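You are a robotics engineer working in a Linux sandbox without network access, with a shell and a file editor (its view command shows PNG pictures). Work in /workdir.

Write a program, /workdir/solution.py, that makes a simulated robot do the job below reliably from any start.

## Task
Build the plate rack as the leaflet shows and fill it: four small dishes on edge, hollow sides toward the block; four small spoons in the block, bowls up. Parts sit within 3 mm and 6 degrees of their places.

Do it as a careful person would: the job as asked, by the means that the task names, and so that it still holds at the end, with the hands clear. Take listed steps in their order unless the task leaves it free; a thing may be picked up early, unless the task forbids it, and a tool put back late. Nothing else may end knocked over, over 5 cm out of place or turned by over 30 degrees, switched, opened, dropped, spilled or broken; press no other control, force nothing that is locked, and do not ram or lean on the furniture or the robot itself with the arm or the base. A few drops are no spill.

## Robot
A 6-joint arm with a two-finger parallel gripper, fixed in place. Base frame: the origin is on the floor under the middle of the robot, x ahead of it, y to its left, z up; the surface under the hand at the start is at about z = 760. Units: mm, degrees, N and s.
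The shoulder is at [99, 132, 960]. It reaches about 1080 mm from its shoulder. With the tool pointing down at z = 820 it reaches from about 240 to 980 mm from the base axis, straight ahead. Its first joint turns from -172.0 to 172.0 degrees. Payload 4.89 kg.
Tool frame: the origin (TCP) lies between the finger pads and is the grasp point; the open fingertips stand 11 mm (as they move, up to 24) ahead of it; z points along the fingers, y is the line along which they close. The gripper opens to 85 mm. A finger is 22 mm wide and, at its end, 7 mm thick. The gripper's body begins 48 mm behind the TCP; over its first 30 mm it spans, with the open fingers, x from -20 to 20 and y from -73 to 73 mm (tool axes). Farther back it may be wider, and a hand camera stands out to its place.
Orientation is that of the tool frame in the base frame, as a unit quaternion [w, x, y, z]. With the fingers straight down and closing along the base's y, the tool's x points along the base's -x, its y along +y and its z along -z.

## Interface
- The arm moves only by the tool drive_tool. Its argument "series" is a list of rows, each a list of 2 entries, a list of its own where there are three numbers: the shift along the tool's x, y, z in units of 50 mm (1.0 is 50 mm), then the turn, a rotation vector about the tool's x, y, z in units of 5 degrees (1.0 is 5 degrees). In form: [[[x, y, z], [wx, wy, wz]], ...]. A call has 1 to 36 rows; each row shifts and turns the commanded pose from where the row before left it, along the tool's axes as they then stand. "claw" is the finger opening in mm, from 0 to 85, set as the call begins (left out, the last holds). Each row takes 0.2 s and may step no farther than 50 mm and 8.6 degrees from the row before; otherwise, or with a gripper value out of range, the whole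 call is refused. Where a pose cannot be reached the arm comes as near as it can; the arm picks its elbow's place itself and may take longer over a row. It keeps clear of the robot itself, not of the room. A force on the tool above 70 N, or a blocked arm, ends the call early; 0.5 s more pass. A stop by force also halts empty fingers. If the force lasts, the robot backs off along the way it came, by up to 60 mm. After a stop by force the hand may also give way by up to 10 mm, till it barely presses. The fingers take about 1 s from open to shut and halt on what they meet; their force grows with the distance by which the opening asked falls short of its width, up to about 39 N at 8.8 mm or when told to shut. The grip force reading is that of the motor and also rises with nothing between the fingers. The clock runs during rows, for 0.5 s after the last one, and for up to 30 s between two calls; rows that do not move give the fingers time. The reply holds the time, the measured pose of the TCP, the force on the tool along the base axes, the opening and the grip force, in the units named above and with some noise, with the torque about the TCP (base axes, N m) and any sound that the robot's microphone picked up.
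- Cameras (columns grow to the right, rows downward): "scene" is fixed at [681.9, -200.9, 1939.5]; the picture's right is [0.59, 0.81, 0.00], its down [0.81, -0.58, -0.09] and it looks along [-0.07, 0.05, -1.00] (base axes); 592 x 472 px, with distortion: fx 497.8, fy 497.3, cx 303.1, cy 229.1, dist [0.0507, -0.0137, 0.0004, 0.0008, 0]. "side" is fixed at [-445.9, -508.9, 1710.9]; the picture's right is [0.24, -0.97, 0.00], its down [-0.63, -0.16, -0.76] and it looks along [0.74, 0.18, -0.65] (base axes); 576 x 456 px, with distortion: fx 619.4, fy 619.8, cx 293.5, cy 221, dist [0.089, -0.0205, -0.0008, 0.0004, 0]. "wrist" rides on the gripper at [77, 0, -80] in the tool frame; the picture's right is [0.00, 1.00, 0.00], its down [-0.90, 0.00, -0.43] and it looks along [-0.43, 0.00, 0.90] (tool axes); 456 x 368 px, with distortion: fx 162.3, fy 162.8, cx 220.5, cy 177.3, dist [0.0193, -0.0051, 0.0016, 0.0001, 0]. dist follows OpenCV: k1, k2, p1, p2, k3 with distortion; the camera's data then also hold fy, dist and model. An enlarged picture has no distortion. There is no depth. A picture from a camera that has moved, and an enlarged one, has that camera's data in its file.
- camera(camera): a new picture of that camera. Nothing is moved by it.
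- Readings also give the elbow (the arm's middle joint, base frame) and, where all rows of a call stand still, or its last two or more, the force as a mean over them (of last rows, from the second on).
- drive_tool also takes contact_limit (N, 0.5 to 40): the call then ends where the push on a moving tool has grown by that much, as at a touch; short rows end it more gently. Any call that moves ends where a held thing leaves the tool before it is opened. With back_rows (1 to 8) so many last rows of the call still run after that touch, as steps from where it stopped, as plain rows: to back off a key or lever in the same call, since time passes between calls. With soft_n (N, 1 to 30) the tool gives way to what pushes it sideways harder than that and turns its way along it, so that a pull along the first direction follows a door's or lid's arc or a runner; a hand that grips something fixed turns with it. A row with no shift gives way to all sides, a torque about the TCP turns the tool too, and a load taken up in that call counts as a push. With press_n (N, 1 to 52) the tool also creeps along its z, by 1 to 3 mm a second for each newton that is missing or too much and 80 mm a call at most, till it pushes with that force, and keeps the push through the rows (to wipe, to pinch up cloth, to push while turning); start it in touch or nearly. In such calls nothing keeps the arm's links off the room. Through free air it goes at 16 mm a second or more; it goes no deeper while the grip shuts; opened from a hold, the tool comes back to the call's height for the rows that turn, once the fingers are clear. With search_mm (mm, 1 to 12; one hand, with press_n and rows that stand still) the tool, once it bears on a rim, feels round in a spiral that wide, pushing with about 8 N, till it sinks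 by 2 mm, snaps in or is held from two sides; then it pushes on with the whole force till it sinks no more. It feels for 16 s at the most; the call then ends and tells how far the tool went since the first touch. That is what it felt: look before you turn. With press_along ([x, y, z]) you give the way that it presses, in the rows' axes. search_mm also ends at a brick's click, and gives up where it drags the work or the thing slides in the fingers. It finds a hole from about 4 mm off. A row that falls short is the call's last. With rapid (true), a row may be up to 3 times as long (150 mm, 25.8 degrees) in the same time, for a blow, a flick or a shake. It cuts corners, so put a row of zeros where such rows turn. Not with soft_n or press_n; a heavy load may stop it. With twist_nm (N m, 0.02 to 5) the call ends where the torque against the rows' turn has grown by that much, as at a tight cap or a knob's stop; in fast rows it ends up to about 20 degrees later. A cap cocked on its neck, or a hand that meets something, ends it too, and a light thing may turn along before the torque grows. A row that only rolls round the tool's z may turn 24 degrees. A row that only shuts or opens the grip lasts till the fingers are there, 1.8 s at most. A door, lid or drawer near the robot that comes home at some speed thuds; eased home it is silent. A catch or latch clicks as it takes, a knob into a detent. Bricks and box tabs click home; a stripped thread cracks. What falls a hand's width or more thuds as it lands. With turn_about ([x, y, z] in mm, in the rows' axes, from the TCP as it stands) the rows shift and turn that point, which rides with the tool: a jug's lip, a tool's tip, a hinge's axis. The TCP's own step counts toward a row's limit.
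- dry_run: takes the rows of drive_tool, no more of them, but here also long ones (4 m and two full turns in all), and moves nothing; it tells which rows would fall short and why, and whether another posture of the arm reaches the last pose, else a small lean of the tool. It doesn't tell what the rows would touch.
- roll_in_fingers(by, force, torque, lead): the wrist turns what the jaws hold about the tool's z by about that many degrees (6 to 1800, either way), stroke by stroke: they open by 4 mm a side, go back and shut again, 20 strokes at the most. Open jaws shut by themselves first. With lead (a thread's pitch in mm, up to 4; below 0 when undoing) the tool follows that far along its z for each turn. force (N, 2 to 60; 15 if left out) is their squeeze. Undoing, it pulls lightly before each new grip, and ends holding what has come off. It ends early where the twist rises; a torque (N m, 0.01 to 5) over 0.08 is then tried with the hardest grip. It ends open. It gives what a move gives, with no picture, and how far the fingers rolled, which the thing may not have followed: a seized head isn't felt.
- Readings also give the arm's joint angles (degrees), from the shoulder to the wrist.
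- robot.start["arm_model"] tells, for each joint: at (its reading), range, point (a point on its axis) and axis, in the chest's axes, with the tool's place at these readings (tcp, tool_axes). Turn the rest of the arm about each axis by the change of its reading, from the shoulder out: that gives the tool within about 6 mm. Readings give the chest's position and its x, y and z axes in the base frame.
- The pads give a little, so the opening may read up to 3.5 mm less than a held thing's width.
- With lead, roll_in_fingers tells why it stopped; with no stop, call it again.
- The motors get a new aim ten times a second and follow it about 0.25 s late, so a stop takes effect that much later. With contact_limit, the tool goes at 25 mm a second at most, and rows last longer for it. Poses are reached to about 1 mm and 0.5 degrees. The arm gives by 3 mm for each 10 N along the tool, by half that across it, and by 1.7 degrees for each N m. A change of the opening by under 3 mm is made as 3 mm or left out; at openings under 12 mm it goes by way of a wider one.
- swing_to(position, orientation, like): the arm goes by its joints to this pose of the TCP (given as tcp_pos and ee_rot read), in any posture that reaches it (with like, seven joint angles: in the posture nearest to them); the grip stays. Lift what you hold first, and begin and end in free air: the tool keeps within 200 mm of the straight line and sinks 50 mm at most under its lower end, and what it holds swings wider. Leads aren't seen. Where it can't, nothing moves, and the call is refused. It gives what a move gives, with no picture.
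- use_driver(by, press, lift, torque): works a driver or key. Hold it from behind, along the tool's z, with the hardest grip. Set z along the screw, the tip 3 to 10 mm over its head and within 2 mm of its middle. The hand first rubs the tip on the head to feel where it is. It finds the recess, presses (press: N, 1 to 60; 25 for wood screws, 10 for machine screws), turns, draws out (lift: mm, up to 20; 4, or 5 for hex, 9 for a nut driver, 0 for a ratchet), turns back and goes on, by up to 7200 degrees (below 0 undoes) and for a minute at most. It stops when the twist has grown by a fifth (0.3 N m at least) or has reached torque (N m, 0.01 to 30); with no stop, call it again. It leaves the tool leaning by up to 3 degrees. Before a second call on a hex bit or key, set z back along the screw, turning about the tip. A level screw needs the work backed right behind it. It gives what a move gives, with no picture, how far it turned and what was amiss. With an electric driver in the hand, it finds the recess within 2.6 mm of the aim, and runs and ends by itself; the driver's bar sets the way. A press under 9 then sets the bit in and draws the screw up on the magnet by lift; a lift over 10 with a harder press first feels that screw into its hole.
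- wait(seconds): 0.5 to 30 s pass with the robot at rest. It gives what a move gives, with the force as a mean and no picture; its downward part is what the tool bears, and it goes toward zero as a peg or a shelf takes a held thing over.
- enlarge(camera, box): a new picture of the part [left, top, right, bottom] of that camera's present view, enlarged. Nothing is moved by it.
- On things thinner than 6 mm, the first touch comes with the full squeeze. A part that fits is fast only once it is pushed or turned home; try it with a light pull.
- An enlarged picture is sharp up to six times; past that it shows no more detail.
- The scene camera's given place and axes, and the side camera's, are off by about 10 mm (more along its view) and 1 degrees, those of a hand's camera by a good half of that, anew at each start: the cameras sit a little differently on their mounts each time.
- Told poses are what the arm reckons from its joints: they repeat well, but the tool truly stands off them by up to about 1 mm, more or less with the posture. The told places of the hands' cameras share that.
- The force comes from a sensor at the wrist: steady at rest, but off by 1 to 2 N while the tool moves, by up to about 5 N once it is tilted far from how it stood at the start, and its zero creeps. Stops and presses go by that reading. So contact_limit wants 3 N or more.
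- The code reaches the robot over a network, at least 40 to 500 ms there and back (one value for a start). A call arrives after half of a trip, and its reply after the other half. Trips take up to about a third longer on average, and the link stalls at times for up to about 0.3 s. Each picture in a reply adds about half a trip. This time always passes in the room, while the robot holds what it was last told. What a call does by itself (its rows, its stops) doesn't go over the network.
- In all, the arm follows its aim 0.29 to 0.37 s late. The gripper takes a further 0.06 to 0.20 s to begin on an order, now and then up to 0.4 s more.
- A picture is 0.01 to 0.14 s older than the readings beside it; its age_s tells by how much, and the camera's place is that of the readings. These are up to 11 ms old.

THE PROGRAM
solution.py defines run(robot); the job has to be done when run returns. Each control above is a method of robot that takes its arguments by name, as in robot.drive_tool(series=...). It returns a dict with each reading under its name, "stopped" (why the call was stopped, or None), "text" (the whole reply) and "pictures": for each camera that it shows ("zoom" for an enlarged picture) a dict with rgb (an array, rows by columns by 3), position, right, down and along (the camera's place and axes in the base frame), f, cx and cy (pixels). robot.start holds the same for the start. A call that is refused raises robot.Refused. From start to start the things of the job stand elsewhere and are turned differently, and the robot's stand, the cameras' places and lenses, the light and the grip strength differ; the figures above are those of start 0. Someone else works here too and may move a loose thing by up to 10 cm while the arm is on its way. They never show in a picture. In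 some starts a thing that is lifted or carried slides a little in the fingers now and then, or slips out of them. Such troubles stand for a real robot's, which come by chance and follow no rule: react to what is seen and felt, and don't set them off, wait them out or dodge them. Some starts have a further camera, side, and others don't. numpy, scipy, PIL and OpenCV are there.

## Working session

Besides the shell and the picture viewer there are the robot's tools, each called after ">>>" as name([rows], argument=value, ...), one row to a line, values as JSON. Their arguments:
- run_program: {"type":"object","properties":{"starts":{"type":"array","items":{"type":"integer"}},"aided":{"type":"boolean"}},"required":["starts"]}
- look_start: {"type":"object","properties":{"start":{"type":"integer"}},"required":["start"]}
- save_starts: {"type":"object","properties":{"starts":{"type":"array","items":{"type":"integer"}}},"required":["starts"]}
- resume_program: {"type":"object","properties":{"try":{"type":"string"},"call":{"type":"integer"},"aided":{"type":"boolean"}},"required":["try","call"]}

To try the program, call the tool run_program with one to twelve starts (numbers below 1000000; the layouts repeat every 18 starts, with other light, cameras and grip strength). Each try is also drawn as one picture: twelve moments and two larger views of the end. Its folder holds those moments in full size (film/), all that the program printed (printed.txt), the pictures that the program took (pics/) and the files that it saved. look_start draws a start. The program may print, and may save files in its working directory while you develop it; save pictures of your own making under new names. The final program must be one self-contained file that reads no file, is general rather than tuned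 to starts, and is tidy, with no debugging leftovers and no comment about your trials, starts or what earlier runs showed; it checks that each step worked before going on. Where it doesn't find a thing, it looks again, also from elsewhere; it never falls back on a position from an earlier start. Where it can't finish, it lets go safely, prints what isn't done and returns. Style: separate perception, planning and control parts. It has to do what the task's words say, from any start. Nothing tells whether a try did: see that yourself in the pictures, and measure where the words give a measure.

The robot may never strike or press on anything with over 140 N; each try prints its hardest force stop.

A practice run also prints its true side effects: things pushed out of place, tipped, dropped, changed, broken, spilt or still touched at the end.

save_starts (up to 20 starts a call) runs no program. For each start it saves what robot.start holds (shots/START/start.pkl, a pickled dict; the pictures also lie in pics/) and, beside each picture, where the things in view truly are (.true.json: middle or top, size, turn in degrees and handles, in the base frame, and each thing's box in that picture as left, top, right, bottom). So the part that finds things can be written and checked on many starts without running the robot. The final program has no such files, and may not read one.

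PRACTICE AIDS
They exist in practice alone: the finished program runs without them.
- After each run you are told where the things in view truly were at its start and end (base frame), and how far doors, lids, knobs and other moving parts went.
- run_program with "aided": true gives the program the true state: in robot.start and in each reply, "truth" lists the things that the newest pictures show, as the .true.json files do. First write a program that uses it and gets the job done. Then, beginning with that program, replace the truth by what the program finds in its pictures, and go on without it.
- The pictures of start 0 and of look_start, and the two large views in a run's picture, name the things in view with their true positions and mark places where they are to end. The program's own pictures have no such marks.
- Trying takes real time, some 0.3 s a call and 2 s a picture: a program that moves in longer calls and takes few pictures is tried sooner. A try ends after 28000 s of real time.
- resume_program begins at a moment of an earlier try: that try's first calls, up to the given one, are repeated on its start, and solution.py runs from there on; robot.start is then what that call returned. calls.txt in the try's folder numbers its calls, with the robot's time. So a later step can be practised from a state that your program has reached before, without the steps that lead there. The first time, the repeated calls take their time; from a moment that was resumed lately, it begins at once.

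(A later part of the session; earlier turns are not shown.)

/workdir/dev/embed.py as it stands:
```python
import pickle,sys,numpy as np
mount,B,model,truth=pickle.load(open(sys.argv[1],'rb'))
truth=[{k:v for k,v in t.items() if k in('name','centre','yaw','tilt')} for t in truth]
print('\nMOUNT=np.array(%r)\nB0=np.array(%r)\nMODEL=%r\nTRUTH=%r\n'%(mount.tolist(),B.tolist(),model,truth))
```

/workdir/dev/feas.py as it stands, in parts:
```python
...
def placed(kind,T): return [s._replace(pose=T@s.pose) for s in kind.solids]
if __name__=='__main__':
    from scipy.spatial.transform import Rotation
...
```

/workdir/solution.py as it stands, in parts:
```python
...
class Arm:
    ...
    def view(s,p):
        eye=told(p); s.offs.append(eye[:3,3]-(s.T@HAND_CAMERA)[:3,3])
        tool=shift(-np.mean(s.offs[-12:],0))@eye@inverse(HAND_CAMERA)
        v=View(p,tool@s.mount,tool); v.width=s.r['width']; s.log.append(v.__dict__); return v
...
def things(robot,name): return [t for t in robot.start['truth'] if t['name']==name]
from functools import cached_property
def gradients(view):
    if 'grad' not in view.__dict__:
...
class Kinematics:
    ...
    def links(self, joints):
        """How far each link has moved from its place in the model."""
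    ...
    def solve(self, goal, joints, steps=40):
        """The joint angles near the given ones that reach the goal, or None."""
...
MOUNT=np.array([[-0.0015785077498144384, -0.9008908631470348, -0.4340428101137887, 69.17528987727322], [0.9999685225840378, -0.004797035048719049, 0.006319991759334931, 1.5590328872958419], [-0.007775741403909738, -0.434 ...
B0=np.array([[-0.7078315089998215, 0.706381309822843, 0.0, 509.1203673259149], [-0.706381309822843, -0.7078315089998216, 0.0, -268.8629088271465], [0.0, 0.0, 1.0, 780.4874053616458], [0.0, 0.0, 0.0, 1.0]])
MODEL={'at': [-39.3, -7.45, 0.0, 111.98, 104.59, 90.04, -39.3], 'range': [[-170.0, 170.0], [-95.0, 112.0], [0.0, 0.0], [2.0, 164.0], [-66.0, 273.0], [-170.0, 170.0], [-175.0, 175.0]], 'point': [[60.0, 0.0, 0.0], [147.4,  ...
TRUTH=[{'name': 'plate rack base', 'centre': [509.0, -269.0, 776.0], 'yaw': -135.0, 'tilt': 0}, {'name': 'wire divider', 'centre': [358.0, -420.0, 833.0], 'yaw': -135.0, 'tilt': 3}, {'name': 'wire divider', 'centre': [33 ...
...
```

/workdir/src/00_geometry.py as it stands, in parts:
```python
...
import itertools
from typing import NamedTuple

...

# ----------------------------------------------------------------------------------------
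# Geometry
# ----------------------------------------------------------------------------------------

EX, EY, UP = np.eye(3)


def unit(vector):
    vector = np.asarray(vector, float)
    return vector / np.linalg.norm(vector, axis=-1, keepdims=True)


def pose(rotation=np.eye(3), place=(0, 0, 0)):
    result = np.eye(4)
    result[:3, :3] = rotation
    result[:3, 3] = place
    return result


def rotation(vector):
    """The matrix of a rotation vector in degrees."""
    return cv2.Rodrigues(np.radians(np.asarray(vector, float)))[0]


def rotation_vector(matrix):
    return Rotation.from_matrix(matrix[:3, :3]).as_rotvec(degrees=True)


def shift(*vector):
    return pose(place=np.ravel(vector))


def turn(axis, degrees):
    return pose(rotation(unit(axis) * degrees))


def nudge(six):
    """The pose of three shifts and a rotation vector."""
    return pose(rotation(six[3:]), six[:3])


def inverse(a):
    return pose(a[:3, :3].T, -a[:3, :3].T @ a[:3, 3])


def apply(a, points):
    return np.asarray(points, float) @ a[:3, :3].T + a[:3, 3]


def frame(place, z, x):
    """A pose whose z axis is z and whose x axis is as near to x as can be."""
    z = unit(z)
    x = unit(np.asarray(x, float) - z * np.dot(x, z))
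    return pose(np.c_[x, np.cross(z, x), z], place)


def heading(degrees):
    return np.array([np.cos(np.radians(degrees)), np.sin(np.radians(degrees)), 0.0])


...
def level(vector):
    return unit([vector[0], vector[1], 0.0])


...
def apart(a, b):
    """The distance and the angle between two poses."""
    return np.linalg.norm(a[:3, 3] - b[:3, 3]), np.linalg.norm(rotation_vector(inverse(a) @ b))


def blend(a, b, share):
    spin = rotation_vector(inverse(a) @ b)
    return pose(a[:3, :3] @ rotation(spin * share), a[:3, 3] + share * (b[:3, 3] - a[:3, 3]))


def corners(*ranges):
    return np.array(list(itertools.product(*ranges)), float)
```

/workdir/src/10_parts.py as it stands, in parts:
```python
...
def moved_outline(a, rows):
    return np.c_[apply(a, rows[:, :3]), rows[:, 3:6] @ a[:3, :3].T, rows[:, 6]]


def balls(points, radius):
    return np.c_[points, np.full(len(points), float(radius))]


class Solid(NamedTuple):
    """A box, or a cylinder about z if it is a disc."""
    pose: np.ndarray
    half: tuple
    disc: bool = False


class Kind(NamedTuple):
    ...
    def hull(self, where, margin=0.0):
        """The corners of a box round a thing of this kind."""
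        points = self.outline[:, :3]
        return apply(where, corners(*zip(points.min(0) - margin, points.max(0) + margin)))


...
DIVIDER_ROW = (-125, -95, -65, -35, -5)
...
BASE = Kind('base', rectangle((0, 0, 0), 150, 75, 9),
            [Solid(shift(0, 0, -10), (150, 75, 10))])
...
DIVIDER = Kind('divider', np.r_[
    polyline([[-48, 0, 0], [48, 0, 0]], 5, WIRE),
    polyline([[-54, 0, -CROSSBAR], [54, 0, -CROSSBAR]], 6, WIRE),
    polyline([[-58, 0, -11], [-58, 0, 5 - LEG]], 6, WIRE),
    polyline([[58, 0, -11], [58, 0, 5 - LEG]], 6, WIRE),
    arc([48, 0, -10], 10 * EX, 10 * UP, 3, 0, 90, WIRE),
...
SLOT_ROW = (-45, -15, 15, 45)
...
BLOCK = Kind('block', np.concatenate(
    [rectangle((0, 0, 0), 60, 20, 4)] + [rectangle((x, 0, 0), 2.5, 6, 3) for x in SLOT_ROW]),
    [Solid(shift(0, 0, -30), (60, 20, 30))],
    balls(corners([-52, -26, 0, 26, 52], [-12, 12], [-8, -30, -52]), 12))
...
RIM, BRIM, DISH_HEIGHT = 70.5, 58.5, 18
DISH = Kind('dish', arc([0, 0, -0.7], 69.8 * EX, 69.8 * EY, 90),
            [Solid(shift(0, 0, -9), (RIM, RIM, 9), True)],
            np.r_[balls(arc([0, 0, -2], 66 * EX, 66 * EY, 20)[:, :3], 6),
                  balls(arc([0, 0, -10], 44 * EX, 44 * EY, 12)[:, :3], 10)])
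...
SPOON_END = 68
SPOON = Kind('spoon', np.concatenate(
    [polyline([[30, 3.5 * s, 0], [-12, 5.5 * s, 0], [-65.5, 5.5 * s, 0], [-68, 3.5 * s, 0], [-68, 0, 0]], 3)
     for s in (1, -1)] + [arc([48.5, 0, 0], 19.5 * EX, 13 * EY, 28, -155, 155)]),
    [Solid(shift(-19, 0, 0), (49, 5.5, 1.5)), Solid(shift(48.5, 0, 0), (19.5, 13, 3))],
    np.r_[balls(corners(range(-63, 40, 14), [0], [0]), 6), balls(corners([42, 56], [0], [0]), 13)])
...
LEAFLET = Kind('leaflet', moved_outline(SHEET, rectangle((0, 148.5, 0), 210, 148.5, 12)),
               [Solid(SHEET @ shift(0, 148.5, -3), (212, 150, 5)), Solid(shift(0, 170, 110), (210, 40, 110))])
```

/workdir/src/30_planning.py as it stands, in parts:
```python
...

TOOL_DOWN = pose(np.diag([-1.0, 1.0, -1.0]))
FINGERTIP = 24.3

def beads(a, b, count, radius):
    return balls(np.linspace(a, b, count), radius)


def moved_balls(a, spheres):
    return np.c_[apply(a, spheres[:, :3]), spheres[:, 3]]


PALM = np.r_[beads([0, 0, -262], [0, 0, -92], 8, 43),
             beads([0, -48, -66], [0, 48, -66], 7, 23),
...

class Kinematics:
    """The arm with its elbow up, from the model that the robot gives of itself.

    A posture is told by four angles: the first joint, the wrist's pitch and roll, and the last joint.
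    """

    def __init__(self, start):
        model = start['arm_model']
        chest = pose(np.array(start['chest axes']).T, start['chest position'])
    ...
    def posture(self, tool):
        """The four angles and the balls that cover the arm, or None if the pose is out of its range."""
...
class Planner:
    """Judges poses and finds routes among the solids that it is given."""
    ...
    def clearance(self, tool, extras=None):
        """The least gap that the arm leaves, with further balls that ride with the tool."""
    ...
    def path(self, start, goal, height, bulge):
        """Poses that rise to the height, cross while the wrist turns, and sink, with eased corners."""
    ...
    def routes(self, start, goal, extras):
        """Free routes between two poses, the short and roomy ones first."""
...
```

```bash
cd /workdir && cat > src/20_perception.py <<'E'


# ----------------------------------------------------------------------------------------
# Perception: cameras, and outlines fitted to the edges in their pictures
# ----------------------------------------------------------------------------------------


def sample(image, pixels):
    pixels = pixels.astype(np.float32)
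    return cv2.remap(image, pixels[..., 0], pixels[..., 1], cv2.INTER_LINEAR, borderMode=cv2.BORDER_CONSTANT)


def gradients(rgb):
    """The slopes of brightness and colour along a picture's columns and rows."""
    light = np.sqrt(cv2.GaussianBlur(rgb.astype(np.float32), (0, 0), 0.8) + 4)
    mix = (2 * light - light.mean(2, keepdims=True)) / np.float32(np.sqrt(3))
    return [cv2.Sobel(mix, cv2.CV_32F, dx, 1 - dx, ksize=3) / 8 for dx in (1, 0)]


class View:
    """A picture with its camera's pose; one from the hand also knows the tool's pose and opening."""

    def __init__(self, picture, eye, tool=None, opening=0.0):
        self.rgb = np.ascontiguousarray(np.asarray(picture['rgb'])[..., :3])
        self.eye, self.tool, self.opening = eye, tool, opening
        self.size = np.array(self.rgb.shape[1::-1])
        self.focal = np.array([picture['f'], picture.get('fy', picture['f'])])
        self.centre = np.array([picture['cx'], picture['cy']])
        self.lens = np.asarray(picture.get('dist', np.zeros(5)), float)

    @cached_property
    def slopes(self):
        return gradients(self.rgb)

    def project(self, points):
        local = apply(inverse(self.eye), points)
        flat = local[..., :2] / np.maximum(local[..., 2:], 1.0)
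        if self.lens.any():
            k1, k2, p1, p2, k3 = self.lens
            x, y = flat[..., 0], flat[..., 1]
            square = np.minimum(x * x + y * y, 4.0)
            gain = 1 + square * (k1 + square * (k2 + square * k3))
            flat = np.stack([x * gain + 2 * p1 * x * y + p2 * (square + 2 * x * x),
                             y * gain + 2 * p2 * x * y + p1 * (square + 2 * y * y)], -1)
        return self.centre + self.focal * flat

    def on_plane(self, pixels, plane):
        """Where the pixels' rays meet the x-y plane of a pose."""
        flat = (np.atleast_2d(pixels) - self.centre) / self.focal
        if self.lens.any():
            flat = cv2.undistortPoints(flat[:, None], np.eye(3), self.lens)[:, 0]
        rays = np.c_[flat, np.ones(len(flat))] @ self.eye[:3, :3].T
        lengths = (plane[:3, 3] - self.eye[:3, 3]) @ plane[:3, 2] / (rays @ plane[:3, 2])
        return self.eye[:3, 3] + rays * lengths[:, None]

    def shows(self, points):
        """Which points are in the picture and not behind the fingers."""
        pixels = self.project(points)
        shown = (pixels > 2).all(-1) & (pixels < self.size - 3).all(-1)
        shown &= unit(points - self.eye[:3, 3]) @ self.eye[:3, 2] > 0.3
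        if self.tool is None:
            return shown
        local, eye = (apply(inverse(self.tool), p) for p in (points, self.eye[:3, 3]))
        for x in (13, 6, 0, -6, -12):
            share = (x - eye[0]) / np.minimum(local[..., 0] - eye[0], -1e-6)
            crossing = eye + share[..., None] * (local - eye)
            back = fingertip(self.opening) - crossing[..., 2]
            aside = np.abs(crossing[..., 1]) - self.opening / 2
            thickness = np.interp(back, [6, 8, 36, 42, 50], [9.5, 16, 18, 40, 70])
            shown &= ~((share < 1) & (back > -2) & (aside < thickness) & ((aside > -1.5) | (back > 36)))
        return shown


def edge_strength(slope_x, slope_y, normals, floor):
    """From 0 to 1, how clearly the slopes run across an edge and not along it."""
    x, y = normals[..., :1], normals[..., 1:]
    across = np.linalg.norm(slope_x * x + slope_y * y, axis=-1)
    along = np.linalg.norm(slope_y * x - slope_x * y, axis=-1)
    excess = np.maximum(across - along, 0)
    return 0.9 * excess ** 2 / (excess ** 2 + floor ** 2) + 0.1 * np.minimum(excess, 1)


def nearby_edges(view, rows, reach, keep=5):
    """For the shown rows of a placed outline: which they are, the way across them, and the
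    offsets and strengths of the best edges along that way."""
    points, tangents, radii = rows[:, :3], rows[:, 3:6], rows[:, 6:]
    across = np.cross(tangents, unit(points - view.eye[:3, 3]))
    sines = np.linalg.norm(across, axis=1)
    across /= sines[:, None] + 1e-9
    shown = (sines > 0.12) & view.shows(points + across * radii) & view.shows(points - across * radii)
    points, tangents, radii, across = points[shown], tangents[shown], radii[shown], across[shown]
    if not shown.any():
        return shown, across, np.zeros((0, keep)), np.zeros((0, keep))
    pixels = view.project(points)
    along = unit(view.project(points + 0.1 * tangents) - pixels)[:, None]
    normals = along[..., ::-1] * [1, -1]
    scales = ((view.project(points + 0.1 * across) - pixels) * normals[:, 0]).sum(1, keepdims=True) / 0.1
    step = min(0.7 / np.median(np.abs(scales)), reach / 3)
    offsets = np.arange(-np.ceil(reach / step) - 1, np.ceil(reach / step) + 2) * step

    def strength(aside):
        spots = pixels[:, None] + (scales * (offsets + aside))[..., None] * normals
        slopes = [sum(sample(slope, spots + k * along) for k in (-2, 0, 2)) / 3 for slope in view.slopes]
        return edge_strength(*slopes, normals, 0.15)

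    profile = np.sqrt(strength(radii) * strength(-radii)) if radii.any() else strength(0)
    before, here, after = profile[:, :-2], profile[:, 1:-1], profile[:, 2:]
    peaks = np.where((here > before) & (here >= after), here, 0)
    best = np.argsort(-peaks * (1 - 0.2 * np.abs(offsets[1:-1]) / reach), axis=1)[:, :keep]
    before, here, after, peaks = (np.take_along_axis(a, best, 1) for a in (before, here, after, peaks))
    between = np.clip(0.5 * (before - after) / np.minimum(before - 2 * here + after, -1e-9), -0.5, 0.5)
    return shown, across, offsets[1:-1][best] + step * between, peaks


class Fit(NamedTuple):
    """A pose, the share of the shown outline that lies on edges there, and how much was shown."""
    pose: np.ndarray
    quality: float
    shown: int


def fit(views, outline, guess, spread, reaches=(8, 3, 1.5), tolerance=0.5, about=None):
    """Moves an outline onto the pictures' edges.

    The spread tells how far the guess may be off, as three shifts and three turns in the axes
    of the pose 'about' (the guess itself if there is none).
    """
    about = guess if about is None else about
    own = inverse(about) @ guess
    outline = moved_outline(own, outline)
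    basis = np.diag(np.asarray(spread, float))[np.asarray(spread) > 0]
    state, identity, chance = np.zeros(len(basis)), np.eye(len(basis)), np.random.default_rng(0)
    for reach in reaches:
        rows = moved_outline(about @ nudge(state @ basis), outline)
        motions = np.stack([apply(about @ nudge((state + 1e-3 * e) @ basis), outline[:, :3]) - rows[:, :3]
                            for e in identity], -1) / 1e-3
        found = [nearby_edges(view, rows, reach) for view in views]
        slopes = np.concatenate([np.einsum('ni,nik->nk', across, motions[shown]) for shown, across, _, _ in found])
        offsets = np.concatenate([edges[2] for edges in found]) + (slopes @ state)[:, None]
        weights = np.concatenate([edges[3] for edges in found])
        if len(slopes) < 8 or weights.sum() < 1:
            return Fit(guess, 0.0, len(slopes))

        def support(states, width):
            return weights * np.exp(-0.5 * (((states @ slopes.T)[:, :, None] - offsets) / width) ** 2)

        def merit(states, width):
            return support(states, width).max(2).sum(1) - (states ** 2).sum(1)

        width, states = max(tolerance, reach / 10), state[None]
        if reach != reaches[-1]:
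            picks = chance.choice(offsets.size, (500, len(basis)), p=(weights / weights.sum()).ravel())
            a, b = slopes[picks // offsets.shape[1]], offsets.ravel()[picks][..., None]
            drawn = np.linalg.solve(a.transpose(0, 2, 1) @ a + identity * width ** 2, a.transpose(0, 2, 1) @ b)
            states = np.r_[states, drawn[..., 0]]
            states = states[np.argsort(-merit(states, 2 * width))[:24]]
        for soft in width * np.array([2, 1.5, 1, 1, 1, 1]):
            backing = support(states, soft)
            weight, offset = backing.max(2), offsets[np.arange(len(offsets)), backing.argmax(2)]
            normal = (slopes.T * weight[:, None]) @ slopes + 2 * soft ** 2 * identity
            states = np.linalg.solve(normal, ((weight * offset) @ slopes)[..., None])[..., 0]
        state = states[np.argmax(merit(states, width))]
    return Fit(about @ nudge(state @ basis) @ own, support(state[None], width).max(2).mean(), len(slopes))
E
python3 - <<'E'
import re
s=open('/workdir/src/00_geometry.py').read()
s=s.replace('from typing import NamedTuple','from functools import cached_property\nfrom typing import NamedTuple')
open('/workdir/src/00_geometry.py','w').write(s)
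s=open('/workdir/src/30_planning.py').read()
a=s.index('TOOL_DOWN'); b=s.index('class Kinematics')
hand=s[a:b]; s=s[:a]+'\n'+s[b:]
open('/workdir/src/30_planning.py','w').write(s)
open('/workdir/src/15_hand.py','w').write('''

# ----------------------------------------------------------------------------------------
# The hand, in the tool's axes
# ----------------------------------------------------------------------------------------

TOOL_DOWN = pose(np.diag([-1.0, 1.0, -1.0]))
HAND_CAMERA = frame([77, 0, -80], [-0.4305, 0, 0.9026], EY)
PALM = np.r_[beads([0, 0, -262], [0, 0, -92], 8, 43),
             beads([0, -48, -66], [0, 48, -66], 7, 23),
             beads([0, -22, -38], [0, 22, -38], 3, 17),
             beads([45, 0, -118], [80, 0, -92], 2, 32)]


def fingertip(opening):
    """How far the fingertips stand ahead of the tool's origin: they swing on links."""
    return np.sqrt(57.5 ** 2 - (opening / 2 - 5.6) ** 2) - 32.9


def fingers(opening):
    return balls(corners([-5, 5], [-opening / 2 - 5, opening / 2 + 5], fingertip(opening) - np.arange(8, 50, 12)), 8.5)
''')
s=open('/workdir/src/10_parts.py').read()
s=s.replace('''class Solid(''','''def beads(a, b, count, radius):
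    return balls(np.linspace(a, b, count), radius)


def moved_balls(a, spheres):
    return np.c_[apply(a, spheres[:, :3]), spheres[:, 3]]


class Solid(''')
open('/workdir/src/10_parts.py','w').write(s)
E
cat > src/40_control.py <<'E'


# ----------------------------------------------------------------------------------------
# Control: the arm and its camera
# ----------------------------------------------------------------------------------------


class Mishap(Exception):
    """A step did not go as it should."""


class Arm:
    """Moves the tool and keeps track of the pose that it was last told to take."""

    def __init__(self, robot):
        self.robot, self.reading = robot, robot.start
        self.aim = self.tool

    @property
    def tool(self):
        w, x, y, z = self.reading['ee_rot']
        return pose(Rotation.from_quat([x, y, z, w]).as_matrix(), self.reading['tcp_pos'])

    @property
    def opening(self):
        return self.reading['width']

    def rows(self, poses):
        steps = [inverse(a) @ b for a, b in zip([self.aim] + poses, poses)]
        return [[(step[:3, 3] / 50).tolist(), (rotation_vector(step) / 5).tolist()] for step in steps]

    def can_follow(self, poses):
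        every = len(poses) // 36 + 1
        reply = self.robot.dry_run(series=self.rows(poses[::-every][::-1]))
        return 'would fall short' not in reply

    def follow(self, poses, **options):
        """Goes through the poses; tells whether nothing stopped the arm."""
        while poses:
            batch, poses = poses[:36], poses[36:]
            self.reading = self.robot.drive_tool(series=self.rows(batch), **options)
            if self.reading['stopped']:
                self.aim = self.tool
                return False
            self.aim = batch[-1]
        return True

    def travel(self, poses, **options):
        """A long move that has to arrive."""
        start, rows = self.aim, []
        for goal in poses:
            rows += line(rows[-1] if rows else start, goal, 48, 8)
        if not self.follow(rows + rows[-1:], **options):
            raise Mishap(f'the arm was stopped: {self.reading["stopped"]}')
        distance, angle = apart(self.tool, poses[-1])
        if distance > 6 or angle > 3:
            self.aim = self.tool
            raise Mishap('the arm fell short')
        self.aim = blend(self.aim, self.tool, 0.4)

    def move(self, goal, step=20, **options):
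        return self.follow(line(self.aim, goal, step, step / 4), **options)

    def touch(self, goal, force):
        """Creeps toward the goal; tells whether something resisted with that force."""
        return not self.move(goal, 3, contact_limit=force)

    def settle(self, goal, points, tolerance=0.5):
        """Corrects the pose until these points of the tool are where the goal has them."""
        for _ in range(5):
            if np.linalg.norm(apply(goal, points) - apply(self.tool, points), axis=1).max() < tolerance:
                break
            self.aim = blend(self.aim, self.tool, 0.5)
            self.move(goal, 8)

    def grip(self, opening):
        self.follow([self.aim], claw=opening)
        self.follow([self.aim])


def told_eye(picture):
    return frame(picture['position'], picture['along'], picture['right'])


class Camera:
    """The camera on the hand, and where on the hand it is believed to sit."""

    def __init__(self, arm):
        self.arm, self.mount, self.offsets = arm, HAND_CAMERA, []
        self.whole = arm.robot.start['pictures'].get('wrist') or arm.robot.camera(camera='wrist')['pictures']['wrist']

    def pose_for(self, target, distance, along, top):
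        """The tool's pose that shows the target in the middle, with this way upward in the picture."""
        eye = frame(target - unit(along) * distance, along, np.cross(along, top))
        return eye @ inverse(self.mount)

    def look(self, points=None):
        """A new picture, enlarged to the points if some are given."""
        tool = self.arm.tool
        whole = View(self.whole, tool @ self.mount)
        pixels = whole.project(points) if points is not None else np.array([[0, 0], whole.size])
        low = np.clip(pixels.min(0) - 3, 0, whole.size - 40)
        high = np.clip(pixels.max(0) + 3, low + 40, whole.size)
        picture = self.arm.robot.enlarge(camera='wrist', box=[*map(float, low), *map(float, high)])['pictures']['zoom']
        exact = told_eye(picture) @ inverse(HAND_CAMERA)
        self.offsets.append(tool[:3, 3] - exact[:3, 3])
        exact = shift(np.mean(self.offsets[-12:], axis=0)) @ exact
        return View(picture, exact @ self.mount, exact, self.arm.opening)
E
cat >> src/00_geometry.py <<'E'


def line(a, b, step, spin):
    """Poses from a to b that are at most this step and this turn apart."""
    distance, angle = apart(a, b)
    count = int(max(1, np.ceil(distance / step), np.ceil(angle / spin)))
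    return [blend(a, b, (i + 1) / count) for i in range(count)]
E
cat >> src/30_planning.py <<'E'


def rim_grasp(direction, tilt, side, opening):
    """The tool's pose on a dish: it leans outward, one finger low under the brim and one over it."""
    outward, sin, cos = heading(direction), np.sin(np.radians(tilt)), np.cos(np.radians(tilt))
    along, across = -(sin * outward + cos * UP), cos * outward - sin * UP
    middle = ((RIM + BRIM) * cos + 1.5 * sin) / 2
    depth = (DISH_HEIGHT - 1 - (middle + opening / 2 + 7) * sin) / cos
    return frame(middle * across + (depth - fingertip(opening)) * along, along, side * np.cross(across, along))


def handle_grasp(tilt, opening):
    """The tool's pose on a spoon: it leans over the bowl and pinches the handle's edges."""
    along = rotation(EY * tilt) @ -UP
    return frame([-26, 0, 1] - fingertip(opening) * along, along, UP)
E
cat > dev/hooks.py <<'E'


import pickle
np.set_printoptions(precision=2,suppress=True,linewidth=170)
U=unit([-1,-1,0]); V=unit([1,-1,0])
LOG=[]
_look=Camera.look
def look(self,points=None):
    v=_look(self,points); v.clock=self.arm.reading['clock']; v.fits=[]; LOG.append(v); return v
Camera.look=look
_fit=fit
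def fit(views,outline,*a,**k):
    r=_fit(views,outline,*a,**k)
    for v in views:
        if hasattr(v,'fits') and len(v.fits)<40: v.fits.append((outline,r.pose,r.quality))
    return r
def say(a,t=''):
    r=a.reading; print('t%.0f'%r['clock'],t,np.array(r['tcp_pos']),'F',r.get('mean force',r['wrist_force']),'M',r['moment'],'w',r['width'],r['grip_force'],r['stopped'] or '',r.get('sound',''))
def save_log():
    pickle.dump([{k:x for k,x in v.__dict__.items() if k!='slopes'} for v in LOG],open('log.pkl','wb'))
E
cat > dev/e8.py <<'E'
def placed(kind,T): return [s._replace(pose=T@s.pose) for s in kind.solids]
def run(robot):
    a=Arm(robot); cam=Camera(a); cam.mount=MOUNT; B=B0; st=dict(robot.start); st['arm_model']=MODEL; kin=Kinematics(st)
    get=lambda n:[np.array(t['centre']) for t in TRUTH if t['name']==n]
    ds=[pose(place=c+[0,0,9]) for c in sorted(get('small steel dish'),key=lambda c:np.hypot(*c[:2]))]
    sp=[frame(c,UP,V) for c in sorted(get('small steel spoon'),key=lambda c:c@U)]
    o=min(get('wire divider'),key=lambda c:c@U)-213*U; o[2]=760
    fixed=[Solid(shift(0,0,668),(3000,3000,100))]+placed(LEAFLET,frame(o+69*U+89*V,UP,U))+placed(BASE,B)+[Solid(shift(o+625*U+151*V+125*UP),(40,40,125),True)]
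    for x in DIVIDER_ROW: fixed+=placed(DIVIDER,B@shift(x,0,113)@turn(UP,90))
    K=B@shift(90,0,60)@turn(UP,90); fixed+=placed(BLOCK,K)
    def planner(): return Planner(kin,fixed+[s for d in ds for s in placed(DISH,d)])
    def go(T,held=np.zeros((0,4)),**kw):
        for r in planner().routes(a.aim,T,np.r_[fingers(max(a.opening,kw.get('claw',0))),held]):
            if a.can_follow(r): return a.travel(r,**kw)
            print('dry run refused')
        raise Mishap('no route %s %s'%(planner().clearance(a.aim),planner().clearance(T)))
    def measure(k):
        vs=[]
        for s in (-1,1):
            go(cam.pose_for(apply(B,[-65,0,90]),230,-UP+V*.5+U*.3*s,-V)); vs.append(cam.look(apply(B,corners([-155,155],[-78,78],[0,140]))))
        B2=fit(vs,BASE.outline,B,[3,3,0,0,0,1]); print('base',(inverse(B)@B2.pose)[:3,3],B2.quality)
        for x in DIVIDER_ROW:
            P=B2.pose@shift(x,0,113)@turn(UP,90); f=fit(vs,DIVIDER.outline,P,[.5,.3,.3,3,.1,.2],about=P@shift(0,0,-120)); print(' div',apply(inverse(B2.pose)@f.pose,[0,0,0])-[x,0,113],round(f.quality,2))
        for i in range(k):
            P=frame(apply(B2.pose,[DIVIDER_ROW[i]+22.65,0,70.5]),B[:3,0],UP); f=fit(vs,DISH.outline,P@shift(0,0,-2),[1,1,3,2,4,0]); E=inverse(P)@f.pose
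            print(' dish',apply(E,[0,0,-9])+[0,0,9],rotation_vector(E),round(f.quality,2))
    try:
        for k in range(4):
            C=ds[0]; vs=[]; e=-level(C[:3,3]); side=np.cross(UP,e)
            for s in (.25,-.25):
                go(cam.pose_for(C[:3,3],230,-UP+side*s-e*.3,e),claw=16); vs.append(cam.look(DISH.hull(C,5)))
            f=fit(vs,DISH.outline,C,[3,3,2,2,2,0]); C=f.pose; print('dish',C[:3,3],C[:3,2],f.quality)
            ds.pop(0); pl=planner(); best=[]
            P=B@shift(DIVIDER_ROW[k]+1+18-0.7,0,35)@turn(EY,3.5)@frame([0,0,35.5],EX,UP)
            for di in range(0,360,15):
                for sd in (1,-1):
                    G=C@rim_grasp(di,48,sd,16); H=frame([0,0,80.7],-sd*EY,-UP); T=P@inverse(H)
                    best.append((min(pl.clearance(G)+10,pl.clearance(T),pl.clearance(shift(0,0,130)@G),30)-np.abs(kin.posture(G)[0][1:]-kin.posture(T)[0][1:]).sum()/50 if kin.posture(G) and kin.posture(T) else -99,di,sd,G,H))
            sc,di,sd,G,H=max(best,key=lambda b:b[0]); print('grasp',sc,di,sd,kin.posture(G)[0],np.sign(C[:3,2]@G[:3,1]),H[:3,2])
            ds.append(C); go(G@shift(0,0,-40)); ds.pop(); a.move(G@shift(0,0,-20),8); a.settle(G@shift(0,0,-20),[[0,0,24]],.7)
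            hit=a.touch(G,4); say(a,'at'); a.grip(0); say(a,'gripped')
            a.move(shift(0,0,40)@a.aim,5); a.move(shift(0,0,90)@a.aim,15); say(a,'lifted')
            T=P@inverse(H); go(shift(0,0,135)@T,moved_balls(H,DISH.balls))
            for h in (135,25):
                v=cam.look(DISH.hull(a.tool@H,8)); f=fit([v],DISH.outline,v.tool@H,[2,.3,1.5,2,0,.3],about=v.tool@shift(0,0,17)); H=inverse(v.tool)@f.pose
                H=frame(H[:3,3],H[:3,2],[0,0,17]-H[:3,3]); print('in hand',H[:3,3],H[:3,2],f.quality)
                T=P@inverse(H); a.move(shift(0,0,h)@T); a.settle(shift(0,0,h)@T,[[0,0,150]],.8)
                if h>100: a.touch(shift(0,0,25)@T,5); say(a,'25 above')
            for F in (4,8):
                a.touch(shift(0,0,-4)@T,F); a.follow([a.aim]*2); say(a,'down'); E=inverse(P)@a.tool@H; print('   off',E[:3,3],rotation_vector(E))
                if E[0,3]<1.5: break
            a.grip(12.5); a.move(shift(0,0,40)@a.aim,8); fixed+=placed(DISH,P)
            measure(k+1)
        for k in range(4):
            S=sp[k]; vs=[]
            for s in (.25,-.25):
                go(cam.pose_for(S[:3,3],200,-UP+U*s+V*.1,-V),claw=19); vs.append(cam.look(SPOON.hull(S,8)))
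            f=fit(vs,SPOON.outline,S,[3,3,1.5,.5,1,2]); S=f.pose; print('spoon',S[:3,3],S[:3,0],f.quality)
            G=S@handle_grasp((55,55,60,50)[k],19); H=inverse(G)@S
            go(shift(0,0,25)@G@shift(0,0,-10)); a.move(shift(0,0,10)@G,8); a.settle(shift(0,0,10)@G,[[0,0,24]]); a.touch(G,4); say(a,'at'); print((inverse(G)@a.tool)[:3,3])
            a.grip(0); say(a,'gripped'); H=inverse(a.tool)@S; cam.look(SPOON.hull(a.tool@H,8))
            a.move(shift(0,0,50)@a.aim,8); say(a,'lifted')
            P=frame(apply(K,[SLOT_ROW[k]*-np.sign(K[:3,0]@V),0,SPOON_END]),B[:3,1]*-np.sign(B[:3,1]@V),UP); T=P@inverse(H)
            go(shift(0,0,30)@T,moved_balls(H,SPOON.balls)); a.move(shift(0,0,4)@T,8); a.settle(shift(0,0,4)@T,[apply(H,[-68,0,0])])
            v=cam.look(np.r_[SPOON.hull(a.tool@H,8),BLOCK.hull(K)]); f=fit([v],BLOCK.outline,K,[2,2,0,0,0,1]); print('block',(inverse(K)@f.pose)[:3,3],f.quality)
            v=cam.look(apply(a.tool@H,corners([-80,-20],[-15,15],[-10,10]))); f=fit([v],SPOON.outline,v.tool@H,[1,.5,1,.5,2,.3],about=v.tool@H@shift(-18,0,0)); H2=inverse(v.tool)@f.pose
            print('in hand',apply(inverse(H)@H2,[-68,0,0]),rotation_vector(inverse(H)@H2),f.quality,f.shown)
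            a.touch(shift(0,0,-30)@T,4); a.follow([a.aim]*2); say(a,'down'); print('   depth',T[2,3]-a.tool[2,3]); cam.look(apply(a.tool@H,corners([-80,-20],[-15,15],[-10,10])))
            a.grip(19); say(a,'open'); a.move(a.aim@shift(0,0,-50),8); cam.look(SPOON.hull(shift(0,0,-44)@P,20)); fixed+=placed(SPOON,shift(0,0,-44)@P)
        measure(4)
        for i in range(3): robot.wait(seconds=30)
        measure(4)
    finally: save_log()
E
cat > dev/mk.sh <<'E'
#!/bin/bash
# dev/mk.sh experiment.py [state.pkl]
cd /workdir
(cat src/[0-4]*.py dev/hooks.py; [ -n "$2" ] && python3 dev/embed.py $2; cat $1) > solution.py && python3 -c "import solution"
E
chmod +x dev/mk.sh; dev/mk.sh dev/e8.py runs/010_start6/state.pkl
```

```text
(no output)
```

>>> resume_program(try="010_start6", call=159)

```text
start 6: the program crashed; ended at 332 s after 46 calls; force stops 0; side effects: none; picture: runs/012_start6/film.png
truly, at the start (base frame, mm): plate rack base middle [509.0, -269.0, 776.0], turned -135.0 degrees; wire divider middle [358.0, -420.0, 833.0], turned -135.0 degrees; wire divider middle [336.0, -442.0, 833.0], turned -135.0 degrees; wire divider middle [313.0, -465.0, 833.0], turned -135.0 degrees; wire divider middle [290.0, -487.0, 833.0], turned -135.0 degrees; wire divider middle [268.0, -510.0, 833.0], turned -135.0 degrees; small steel dish middle [765.0, 73.0, 777.0], turned 45.0 degrees; small steel dish middle [648.0, -44.0, 777.0], turned 45.0 degrees; small steel dish middle [938.0, -48.0, 777.0], turned 80.0 degrees; small steel dish middle [798.0, -208.0, 777.0], turned -124.0 degrees; spoon block middle [344.0, -240.0, 790.0], turned 110.0 degrees; small steel spoon middle [212.0, -499.0, 778.0], turned -135.0 degrees; small steel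 spoon middle [189.0, -522.0, 778.0], turned -135.0 degrees; small steel spoon middle [167.0, -545.0, 778.0], turned -135.0 degrees; small steel spoon middle [144.0, -567.0, 778.0], turned -135.0 degrees; plate rack leaflet middle [590.0, -449.0, 893.0], turned -135.0 degrees
truly, at the end (base frame, mm): plate rack base middle [509.0, -269.0, 776.0], turned -135.0 degrees; wire divider middle [513.0, -265.0, 831.0], turned -135.0 degrees; wire divider middle [534.0, -244.0, 831.0], turned -135.0 degrees; wire divider middle [555.0, -223.0, 831.0], turned -135.0 degrees; wire divider middle [577.0, -202.0, 831.0], turned -135.0 degrees; wire divider middle [600.0, -179.0, 831.0], turned -135.0 degrees; small steel dish middle [765.0, 73.0, 777.0], turned 45.0 degrees; small steel dish middle [589.0, -189.0, 850.0], turned -48.0 degrees; small steel dish middle [938.0, -48.0, 777.0], turned 80.0 degrees; small steel dish middle [798.0, -208.0, 777.0], turned -124.0 degrees; spoon block middle [445.0, -332.0, 810.0], turned -135.0 degrees; small steel spoon middle [212.0, -499.0, 778.0], turned -135.0 degrees; small steel spoon middle [189.0, -522.0, 778.0], turned -135.0 degrees; small steel spoon middle [167.0, -545.0, 778.0], turned -135.0 degrees; small steel spoon middle [144.0, -567.0, 778.0], turned -135.0 degrees; large blue board middle [765.0, -44.0, 764.0], turned -135.0 degrees
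dish [647.5  -43.77 786.17] [-0. -0.  1.] 0.8963440790695785
grasp 23.323067318252072 90 1 [  0.45  -0.34 -47.89   0.67] -1.0 [-0. -1. -0.]
t273 at [648.   32.8 796.8] F [-1.2, 2.1, 0.6] M [-0.12, -0.18, 0.12] w 15.7 0.2  
t276 gripped [648.1  33.2 798.6] F [-1.1, 2.7, 5.08] M [-0.8, -0.14, 0.09] w 9.1 43.8  
t280 lifted [647.3  32.9 927.2] F [-0.7, 1.6, -0.4] M [-0.07, -0.12, 0.05] w 2.1 38.4  
in hand [-0.08  0.08 80.74] [-0. -1. -0.] 0.7060103643081351
t300 25 above [ 579.1 -198.6  954.9] F [-0.5, 0.0, 0.0] M [-0.01, -0.03, -0.01] w 2.1 38.2  
in hand [-0.66 -2.15 80.47] [-0.01 -1.   -0.03] 0.6456088756056484
t306 down [ 579.1 -199.1  945.6] F [-0.35, -0.45, -0.48] M [0.02, 0.02, -0.01] w 2.1 38.7  
   off [14.35 -0.22 -0.1 ] [-0.31  0.18  0.24]
t310 down [ 579.2 -199.   933.9] F [-0.25, -1.41, 0.48] M [-0.11, -0.05, 0.02] w 2.1 38.1  
   off [ 2.67 -0.35  0.4 ] [0.31 0.13 0.34]
base [ 0.29 -0.89  0.  ] 0.528966882159264
 div [-5.72  0.65 -0.19] 0.43
 div [-0.14 -0.24 -0.05] 0.43
 div [ 0.04 -0.23 -0.06] 0.5
 div [-0.05  0.03 -0.12] 0.49
 div [-0.49  0.47 -0.12] 0.6
 dish [ 0.22 -0.35 -1.54] [-0.08 -2.96 -0.  ] 0.39
dish [764.68  73.29 786.15] [-0.01 -0.    1.  ] 0.8593160607552291
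grasp 23.443277615144467 15 1 [ -0.9  -46.19 -11.62  79.08] -1.0 [-0. -1. -0.]
Traceback (most recent call last):
  File "solution.py", line 734, in run
    ds.append(C); go(G@shift(0,0,-40)); ds.pop(); a.move(G@shift(0,0,-20),8); a.settle(G@shift(0,0,-20),[[0,0,24]],.7)
                  ~~^^^^^^^^^^^^^^^^^^
  File "solution.py", line 710, in go
    raise Mishap('no route %s %s'%(planner().clearance(a.aim),planner().clearance(T)))
<run_path>.Mishap: no route 64.94992188933921 -inf
```

```bash
cd /workdir && python3 - <<'E'
s=open('dev/e8.py').read()
s=s.replace("min(pl.clearance(G)+10,","min(pl.clearance(G)+10,pl.clearance(G@shift(0,0,-70)),")
s=s.replace("P=B@shift(DIVIDER_ROW[k]+1+18-0.7,0,35)","P=B@shift(DIVIDER_ROW[k]+18+(0.3 if k==0 else 1.3),0,35)")
a=s.index("            T=P@inverse(H); go(shift(0,0,135)"); b=s.index("            for F in (4,8):")
s=s[:a]+'''            up=lambda x,h:B@shift(DIVIDER_ROW[k]+x,0,h+70.5)@frame([0,0,0],EX,UP)
            go(up(16,130)@inverse(H),moved_balls(H,DISH.balls))
            def refit(H):
                v=cam.look(DISH.hull(a.tool@H,8)); f=fit([v],DISH.outline,v.tool@H,[2,.3,1.5,2,0,.3],about=v.tool@shift(0,0,17)); H=inverse(v.tool)@f.pose
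                H=frame(H[:3,3],H[:3,2],[0,0,17]-H[:3,3]); print('in hand',H[:3,3],H[:3,2],f.quality); return H
            H=refit(H); a.move(up(16,122)@inverse(H),8); print(a.touch(up(16,108.5)@inverse(H),4),a.touch(up(26.5,108)@inverse(H),4),a.touch(up(26.5,6)@inverse(H),5)); say(a,'in')
            H=refit(H); T=P@inverse(H); a.move(shift(0,0,4)@T,3); a.settle(shift(0,0,4)@T,[[0,0,115]],.6); say(a,'leaned')
'''+s[b:]
open('dev/e8.py','w').write(s)
E
dev/mk.sh dev/e8.py runs/010_start6/state.pkl
```

```text
(no output)
```

>>> resume_program(try="010_start6", call=159)

```text
start 6: the program crashed; ended at 336 s after 57 calls; force stops 0; side effects: none; picture: runs/013_start6/film.png
truly, at the start (base frame, mm): plate rack base middle [509.0, -269.0, 776.0], turned -135.0 degrees; wire divider middle [358.0, -420.0, 833.0], turned -135.0 degrees; wire divider middle [336.0, -442.0, 833.0], turned -135.0 degrees; wire divider middle [313.0, -465.0, 833.0], turned -135.0 degrees; wire divider middle [290.0, -487.0, 833.0], turned -135.0 degrees; wire divider middle [268.0, -510.0, 833.0], turned -135.0 degrees; small steel dish middle [765.0, 73.0, 777.0], turned 45.0 degrees; small steel dish middle [648.0, -44.0, 777.0], turned 45.0 degrees; small steel dish middle [938.0, -48.0, 777.0], turned 80.0 degrees; small steel dish middle [798.0, -208.0, 777.0], turned -124.0 degrees; spoon block middle [344.0, -240.0, 790.0], turned 110.0 degrees; small steel spoon middle [212.0, -499.0, 778.0], turned -135.0 degrees; small steel spoon middle [189.0, -522.0, 778.0], turned -135.0 degrees; small steel spoon middle [167.0, -545.0, 778.0], turned -135.0 degrees; small steel spoon middle [144.0, -567.0, 778.0], turned -135.0 degrees; plate rack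 leaflet middle [590.0, -449.0, 893.0], turned -135.0 degrees
truly, at the end (base frame, mm): plate rack base middle [509.0, -269.0, 776.0], turned -135.0 degrees; wire divider middle [513.0, -265.0, 831.0], turned -135.0 degrees; wire divider middle [534.0, -244.0, 831.0], turned -135.0 degrees; wire divider middle [555.0, -223.0, 831.0], turned -135.0 degrees; wire divider middle [577.0, -202.0, 831.0], turned -135.0 degrees; wire divider middle [600.0, -179.0, 831.0], turned -135.0 degrees; small steel dish middle [765.0, 73.0, 777.0], turned 45.0 degrees; small steel dish middle [589.0, -188.0, 850.0], turned -47.0 degrees; small steel dish middle [938.0, -48.0, 777.0], turned 80.0 degrees; small steel dish middle [798.0, -208.0, 777.0], turned -124.0 degrees; spoon block middle [445.0, -332.0, 810.0], turned -135.0 degrees; small steel spoon middle [212.0, -499.0, 778.0], turned -135.0 degrees; small steel spoon middle [189.0, -522.0, 778.0], turned -135.0 degrees; small steel spoon middle [167.0, -545.0, 778.0], turned -135.0 degrees; small steel spoon middle [144.0, -567.0, 778.0], turned -135.0 degrees; large blue board middle [765.0, -44.0, 764.0], turned -135.0 degrees
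dish [647.5  -43.77 786.17] [-0. -0.  1.] 0.8963440790695785
grasp 23.323067318252072 90 1 [  0.45  -0.34 -47.89   0.67] -1.0 [-0. -1. -0.]
t273 at [647.7  33.1 796.5] F [-1.2, 2.0, 0.5] M [-0.14, -0.18, 0.13] w 15.7 0.2  
t276 gripped [647.8  33.2 798.9] F [-1.12, 2.81, 5.1] M [-0.81, -0.12, 0.08] w 9.1 43.6  
t280 lifted [647.2  33.  927.1] F [-0.8, 1.7, -0.5] M [-0.1, -0.14, 0.06] w 2.1 38.4  
in hand [-0.94 -2.57 80.44] [-0.   -1.   -0.03] 0.6587063799327184
False False False
t299 in [ 577.5 -198.8  937.3] F [-0.3, -0.2, -0.2] M [0.05, -0.01, -0.01] w 2.1 38.8  
in hand [-0.99 -2.09 80.41] [-0.01 -1.   -0.03] 0.7412052910729817
t304 leaned [ 579.8 -198.8  935.5] F [-1.1, -1.1, -0.3] M [-0.05, 0.07, 0.04] w 2.4 38.9  
t307 down [ 579.8 -198.4  933.8] F [-1.29, -1.09, 0.47] M [-0.08, 0.12, 0.05] w 2.1 38.7  
   off [ 2.57  0.04 -0.19] [-0.11  0.04  0.12]
t310 down [ 580.1 -198.5  933.7] F [-0.34, -2.13, 0.85] M [-0.17, -0.05, 0.02] w 2.1 38.4  
   off [ 2.46  0.06 -0.21] [-0.11  0.13 -0.1 ]
base [ 0.1  -0.76  0.  ] 0.5534160742715473
 div [-5.85  0.34 -0.39] 0.38
 div [-0.18 -0.31 -0.23] 0.46
 div [ 0.14 -0.15 -0.05] 0.46
 div [ 0.13  0.01 -0.26] 0.49
 div [-0.38  0.49 -0.15] 0.6
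 dish [-1.03  0.31 -0.94] [-1.79 -0.82  0.  ] 0.38
dish [764.67  73.52 786.07] [-0.02 -0.    1.  ] 0.8401561778198952
grasp 23.36699986496378 45 1 [  4.68 -39.39 -28.79  60.46] -1.0 [-0. -1. -0.]
dry run refused
dry run refused
dry run refused
dry run refused
dry run refused
dry run refused
dry run refused
dry run refused
dry run refused
dry run refused
dry run refused
dry run refused
Traceback (most recent call last):
  File "solution.py", line 734, in run
    ds.append(C); go(G@shift(0,0,-40)); ds.pop(); a.move(G@shift(0,0,-20),8); a.settle(G@shift(0,0,-20),[[0,0,24]],.7)
                  ~~^^^^^^^^^^^^^^^^^^
  File "solution.py", line 710, in go
    raise Mishap('no route %s %s'%(planner().clearance(a.aim),planner().clearance(T)))
<run_path>.Mishap: no route 64.93298365715961 42.989823796690075
```

```bash
cd /workdir && cat > dev/tools.py <<'E'
import pickle,glob,json,sys,os,time
for f in sorted(glob.glob('/workdir/src/[0-9]*.py')): exec(compile(open(f).read(),f,'exec'))
np.set_printoptions(precision=2,suppress=True,linewidth=200)
U=unit([-1,-1,0]); V=unit([1,-1,0])
def load(path):
    if not path.endswith('.pkl'): path=f'/workdir/runs/{path}/log.pkl'
    out=[]
    for d in pickle.load(open(path,'rb')):
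        v=View.__new__(View); v.__dict__.update(d); out.append(v)
    return out
def draw(v,items=None,scale=1,text=''):
    im=cv2.resize(v.rgb,None,fx=scale,fy=scale,interpolation=cv2.INTER_CUBIC)
    if items is None: items=[f[:2] for f in v.fits[-6:]]; text+=' '+' '.join('%.2f'%f[2] for f in v.fits[-6:])
    for rows,T in items:
        P=apply(T,rows[:,:3]); side=unit(np.cross(rows[:,3:6]@T[:3,:3].T,P-v.eye[:3,3]))
        for sg in (1,-1):
            Q=P+sg*side*rows[:,6:7]
            for q,h in zip(v.project(Q),v.shows(Q)):
                if np.abs(q).max()<5000: cv2.circle(im,tuple(np.int32(np.round(((q+.5)*scale-.5)*16))),14,(0,255,0) if h else (255,0,0),-1,cv2.LINE_AA,4)
    cv2.putText(im,text,(3,14),0,.45,(255,255,0),1,cv2.LINE_AA)
    return im
def show(ims,path='/workdir/pics/a.png',cols=3):
    h=max(i.shape[0] for i in ims); w=max(i.shape[1] for i in ims); rows=-(-len(ims)//cols); W=np.zeros((rows*h,min(cols,len(ims))*w,3),np.uint8)
    for k,i in enumerate(ims): W[k//cols*h:k//cols*h+i.shape[0],k%cols*w:k%cols*w+i.shape[1]]=i
    cv2.imwrite(path,W[...,::-1])
if __name__=='__main__':
    L=load(sys.argv[1]); sc=float(sys.argv[2]); idx=[int(i) for i in sys.argv[3:]] or range(len(L))
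    show([draw(L[i],None,sc,'%d t%.0f'%(i,L[i].clock)) for i in idx],cols=max(1,int(4.2/sc)))
E
python3 dev/tools.py 013_start6 2 2 3 4 5; tail -3 runs/013_start6/calls.txt
```

```text
214 335.0 s dry_run
215 335.3 s dry_run
216 335.7 s dry_run
```

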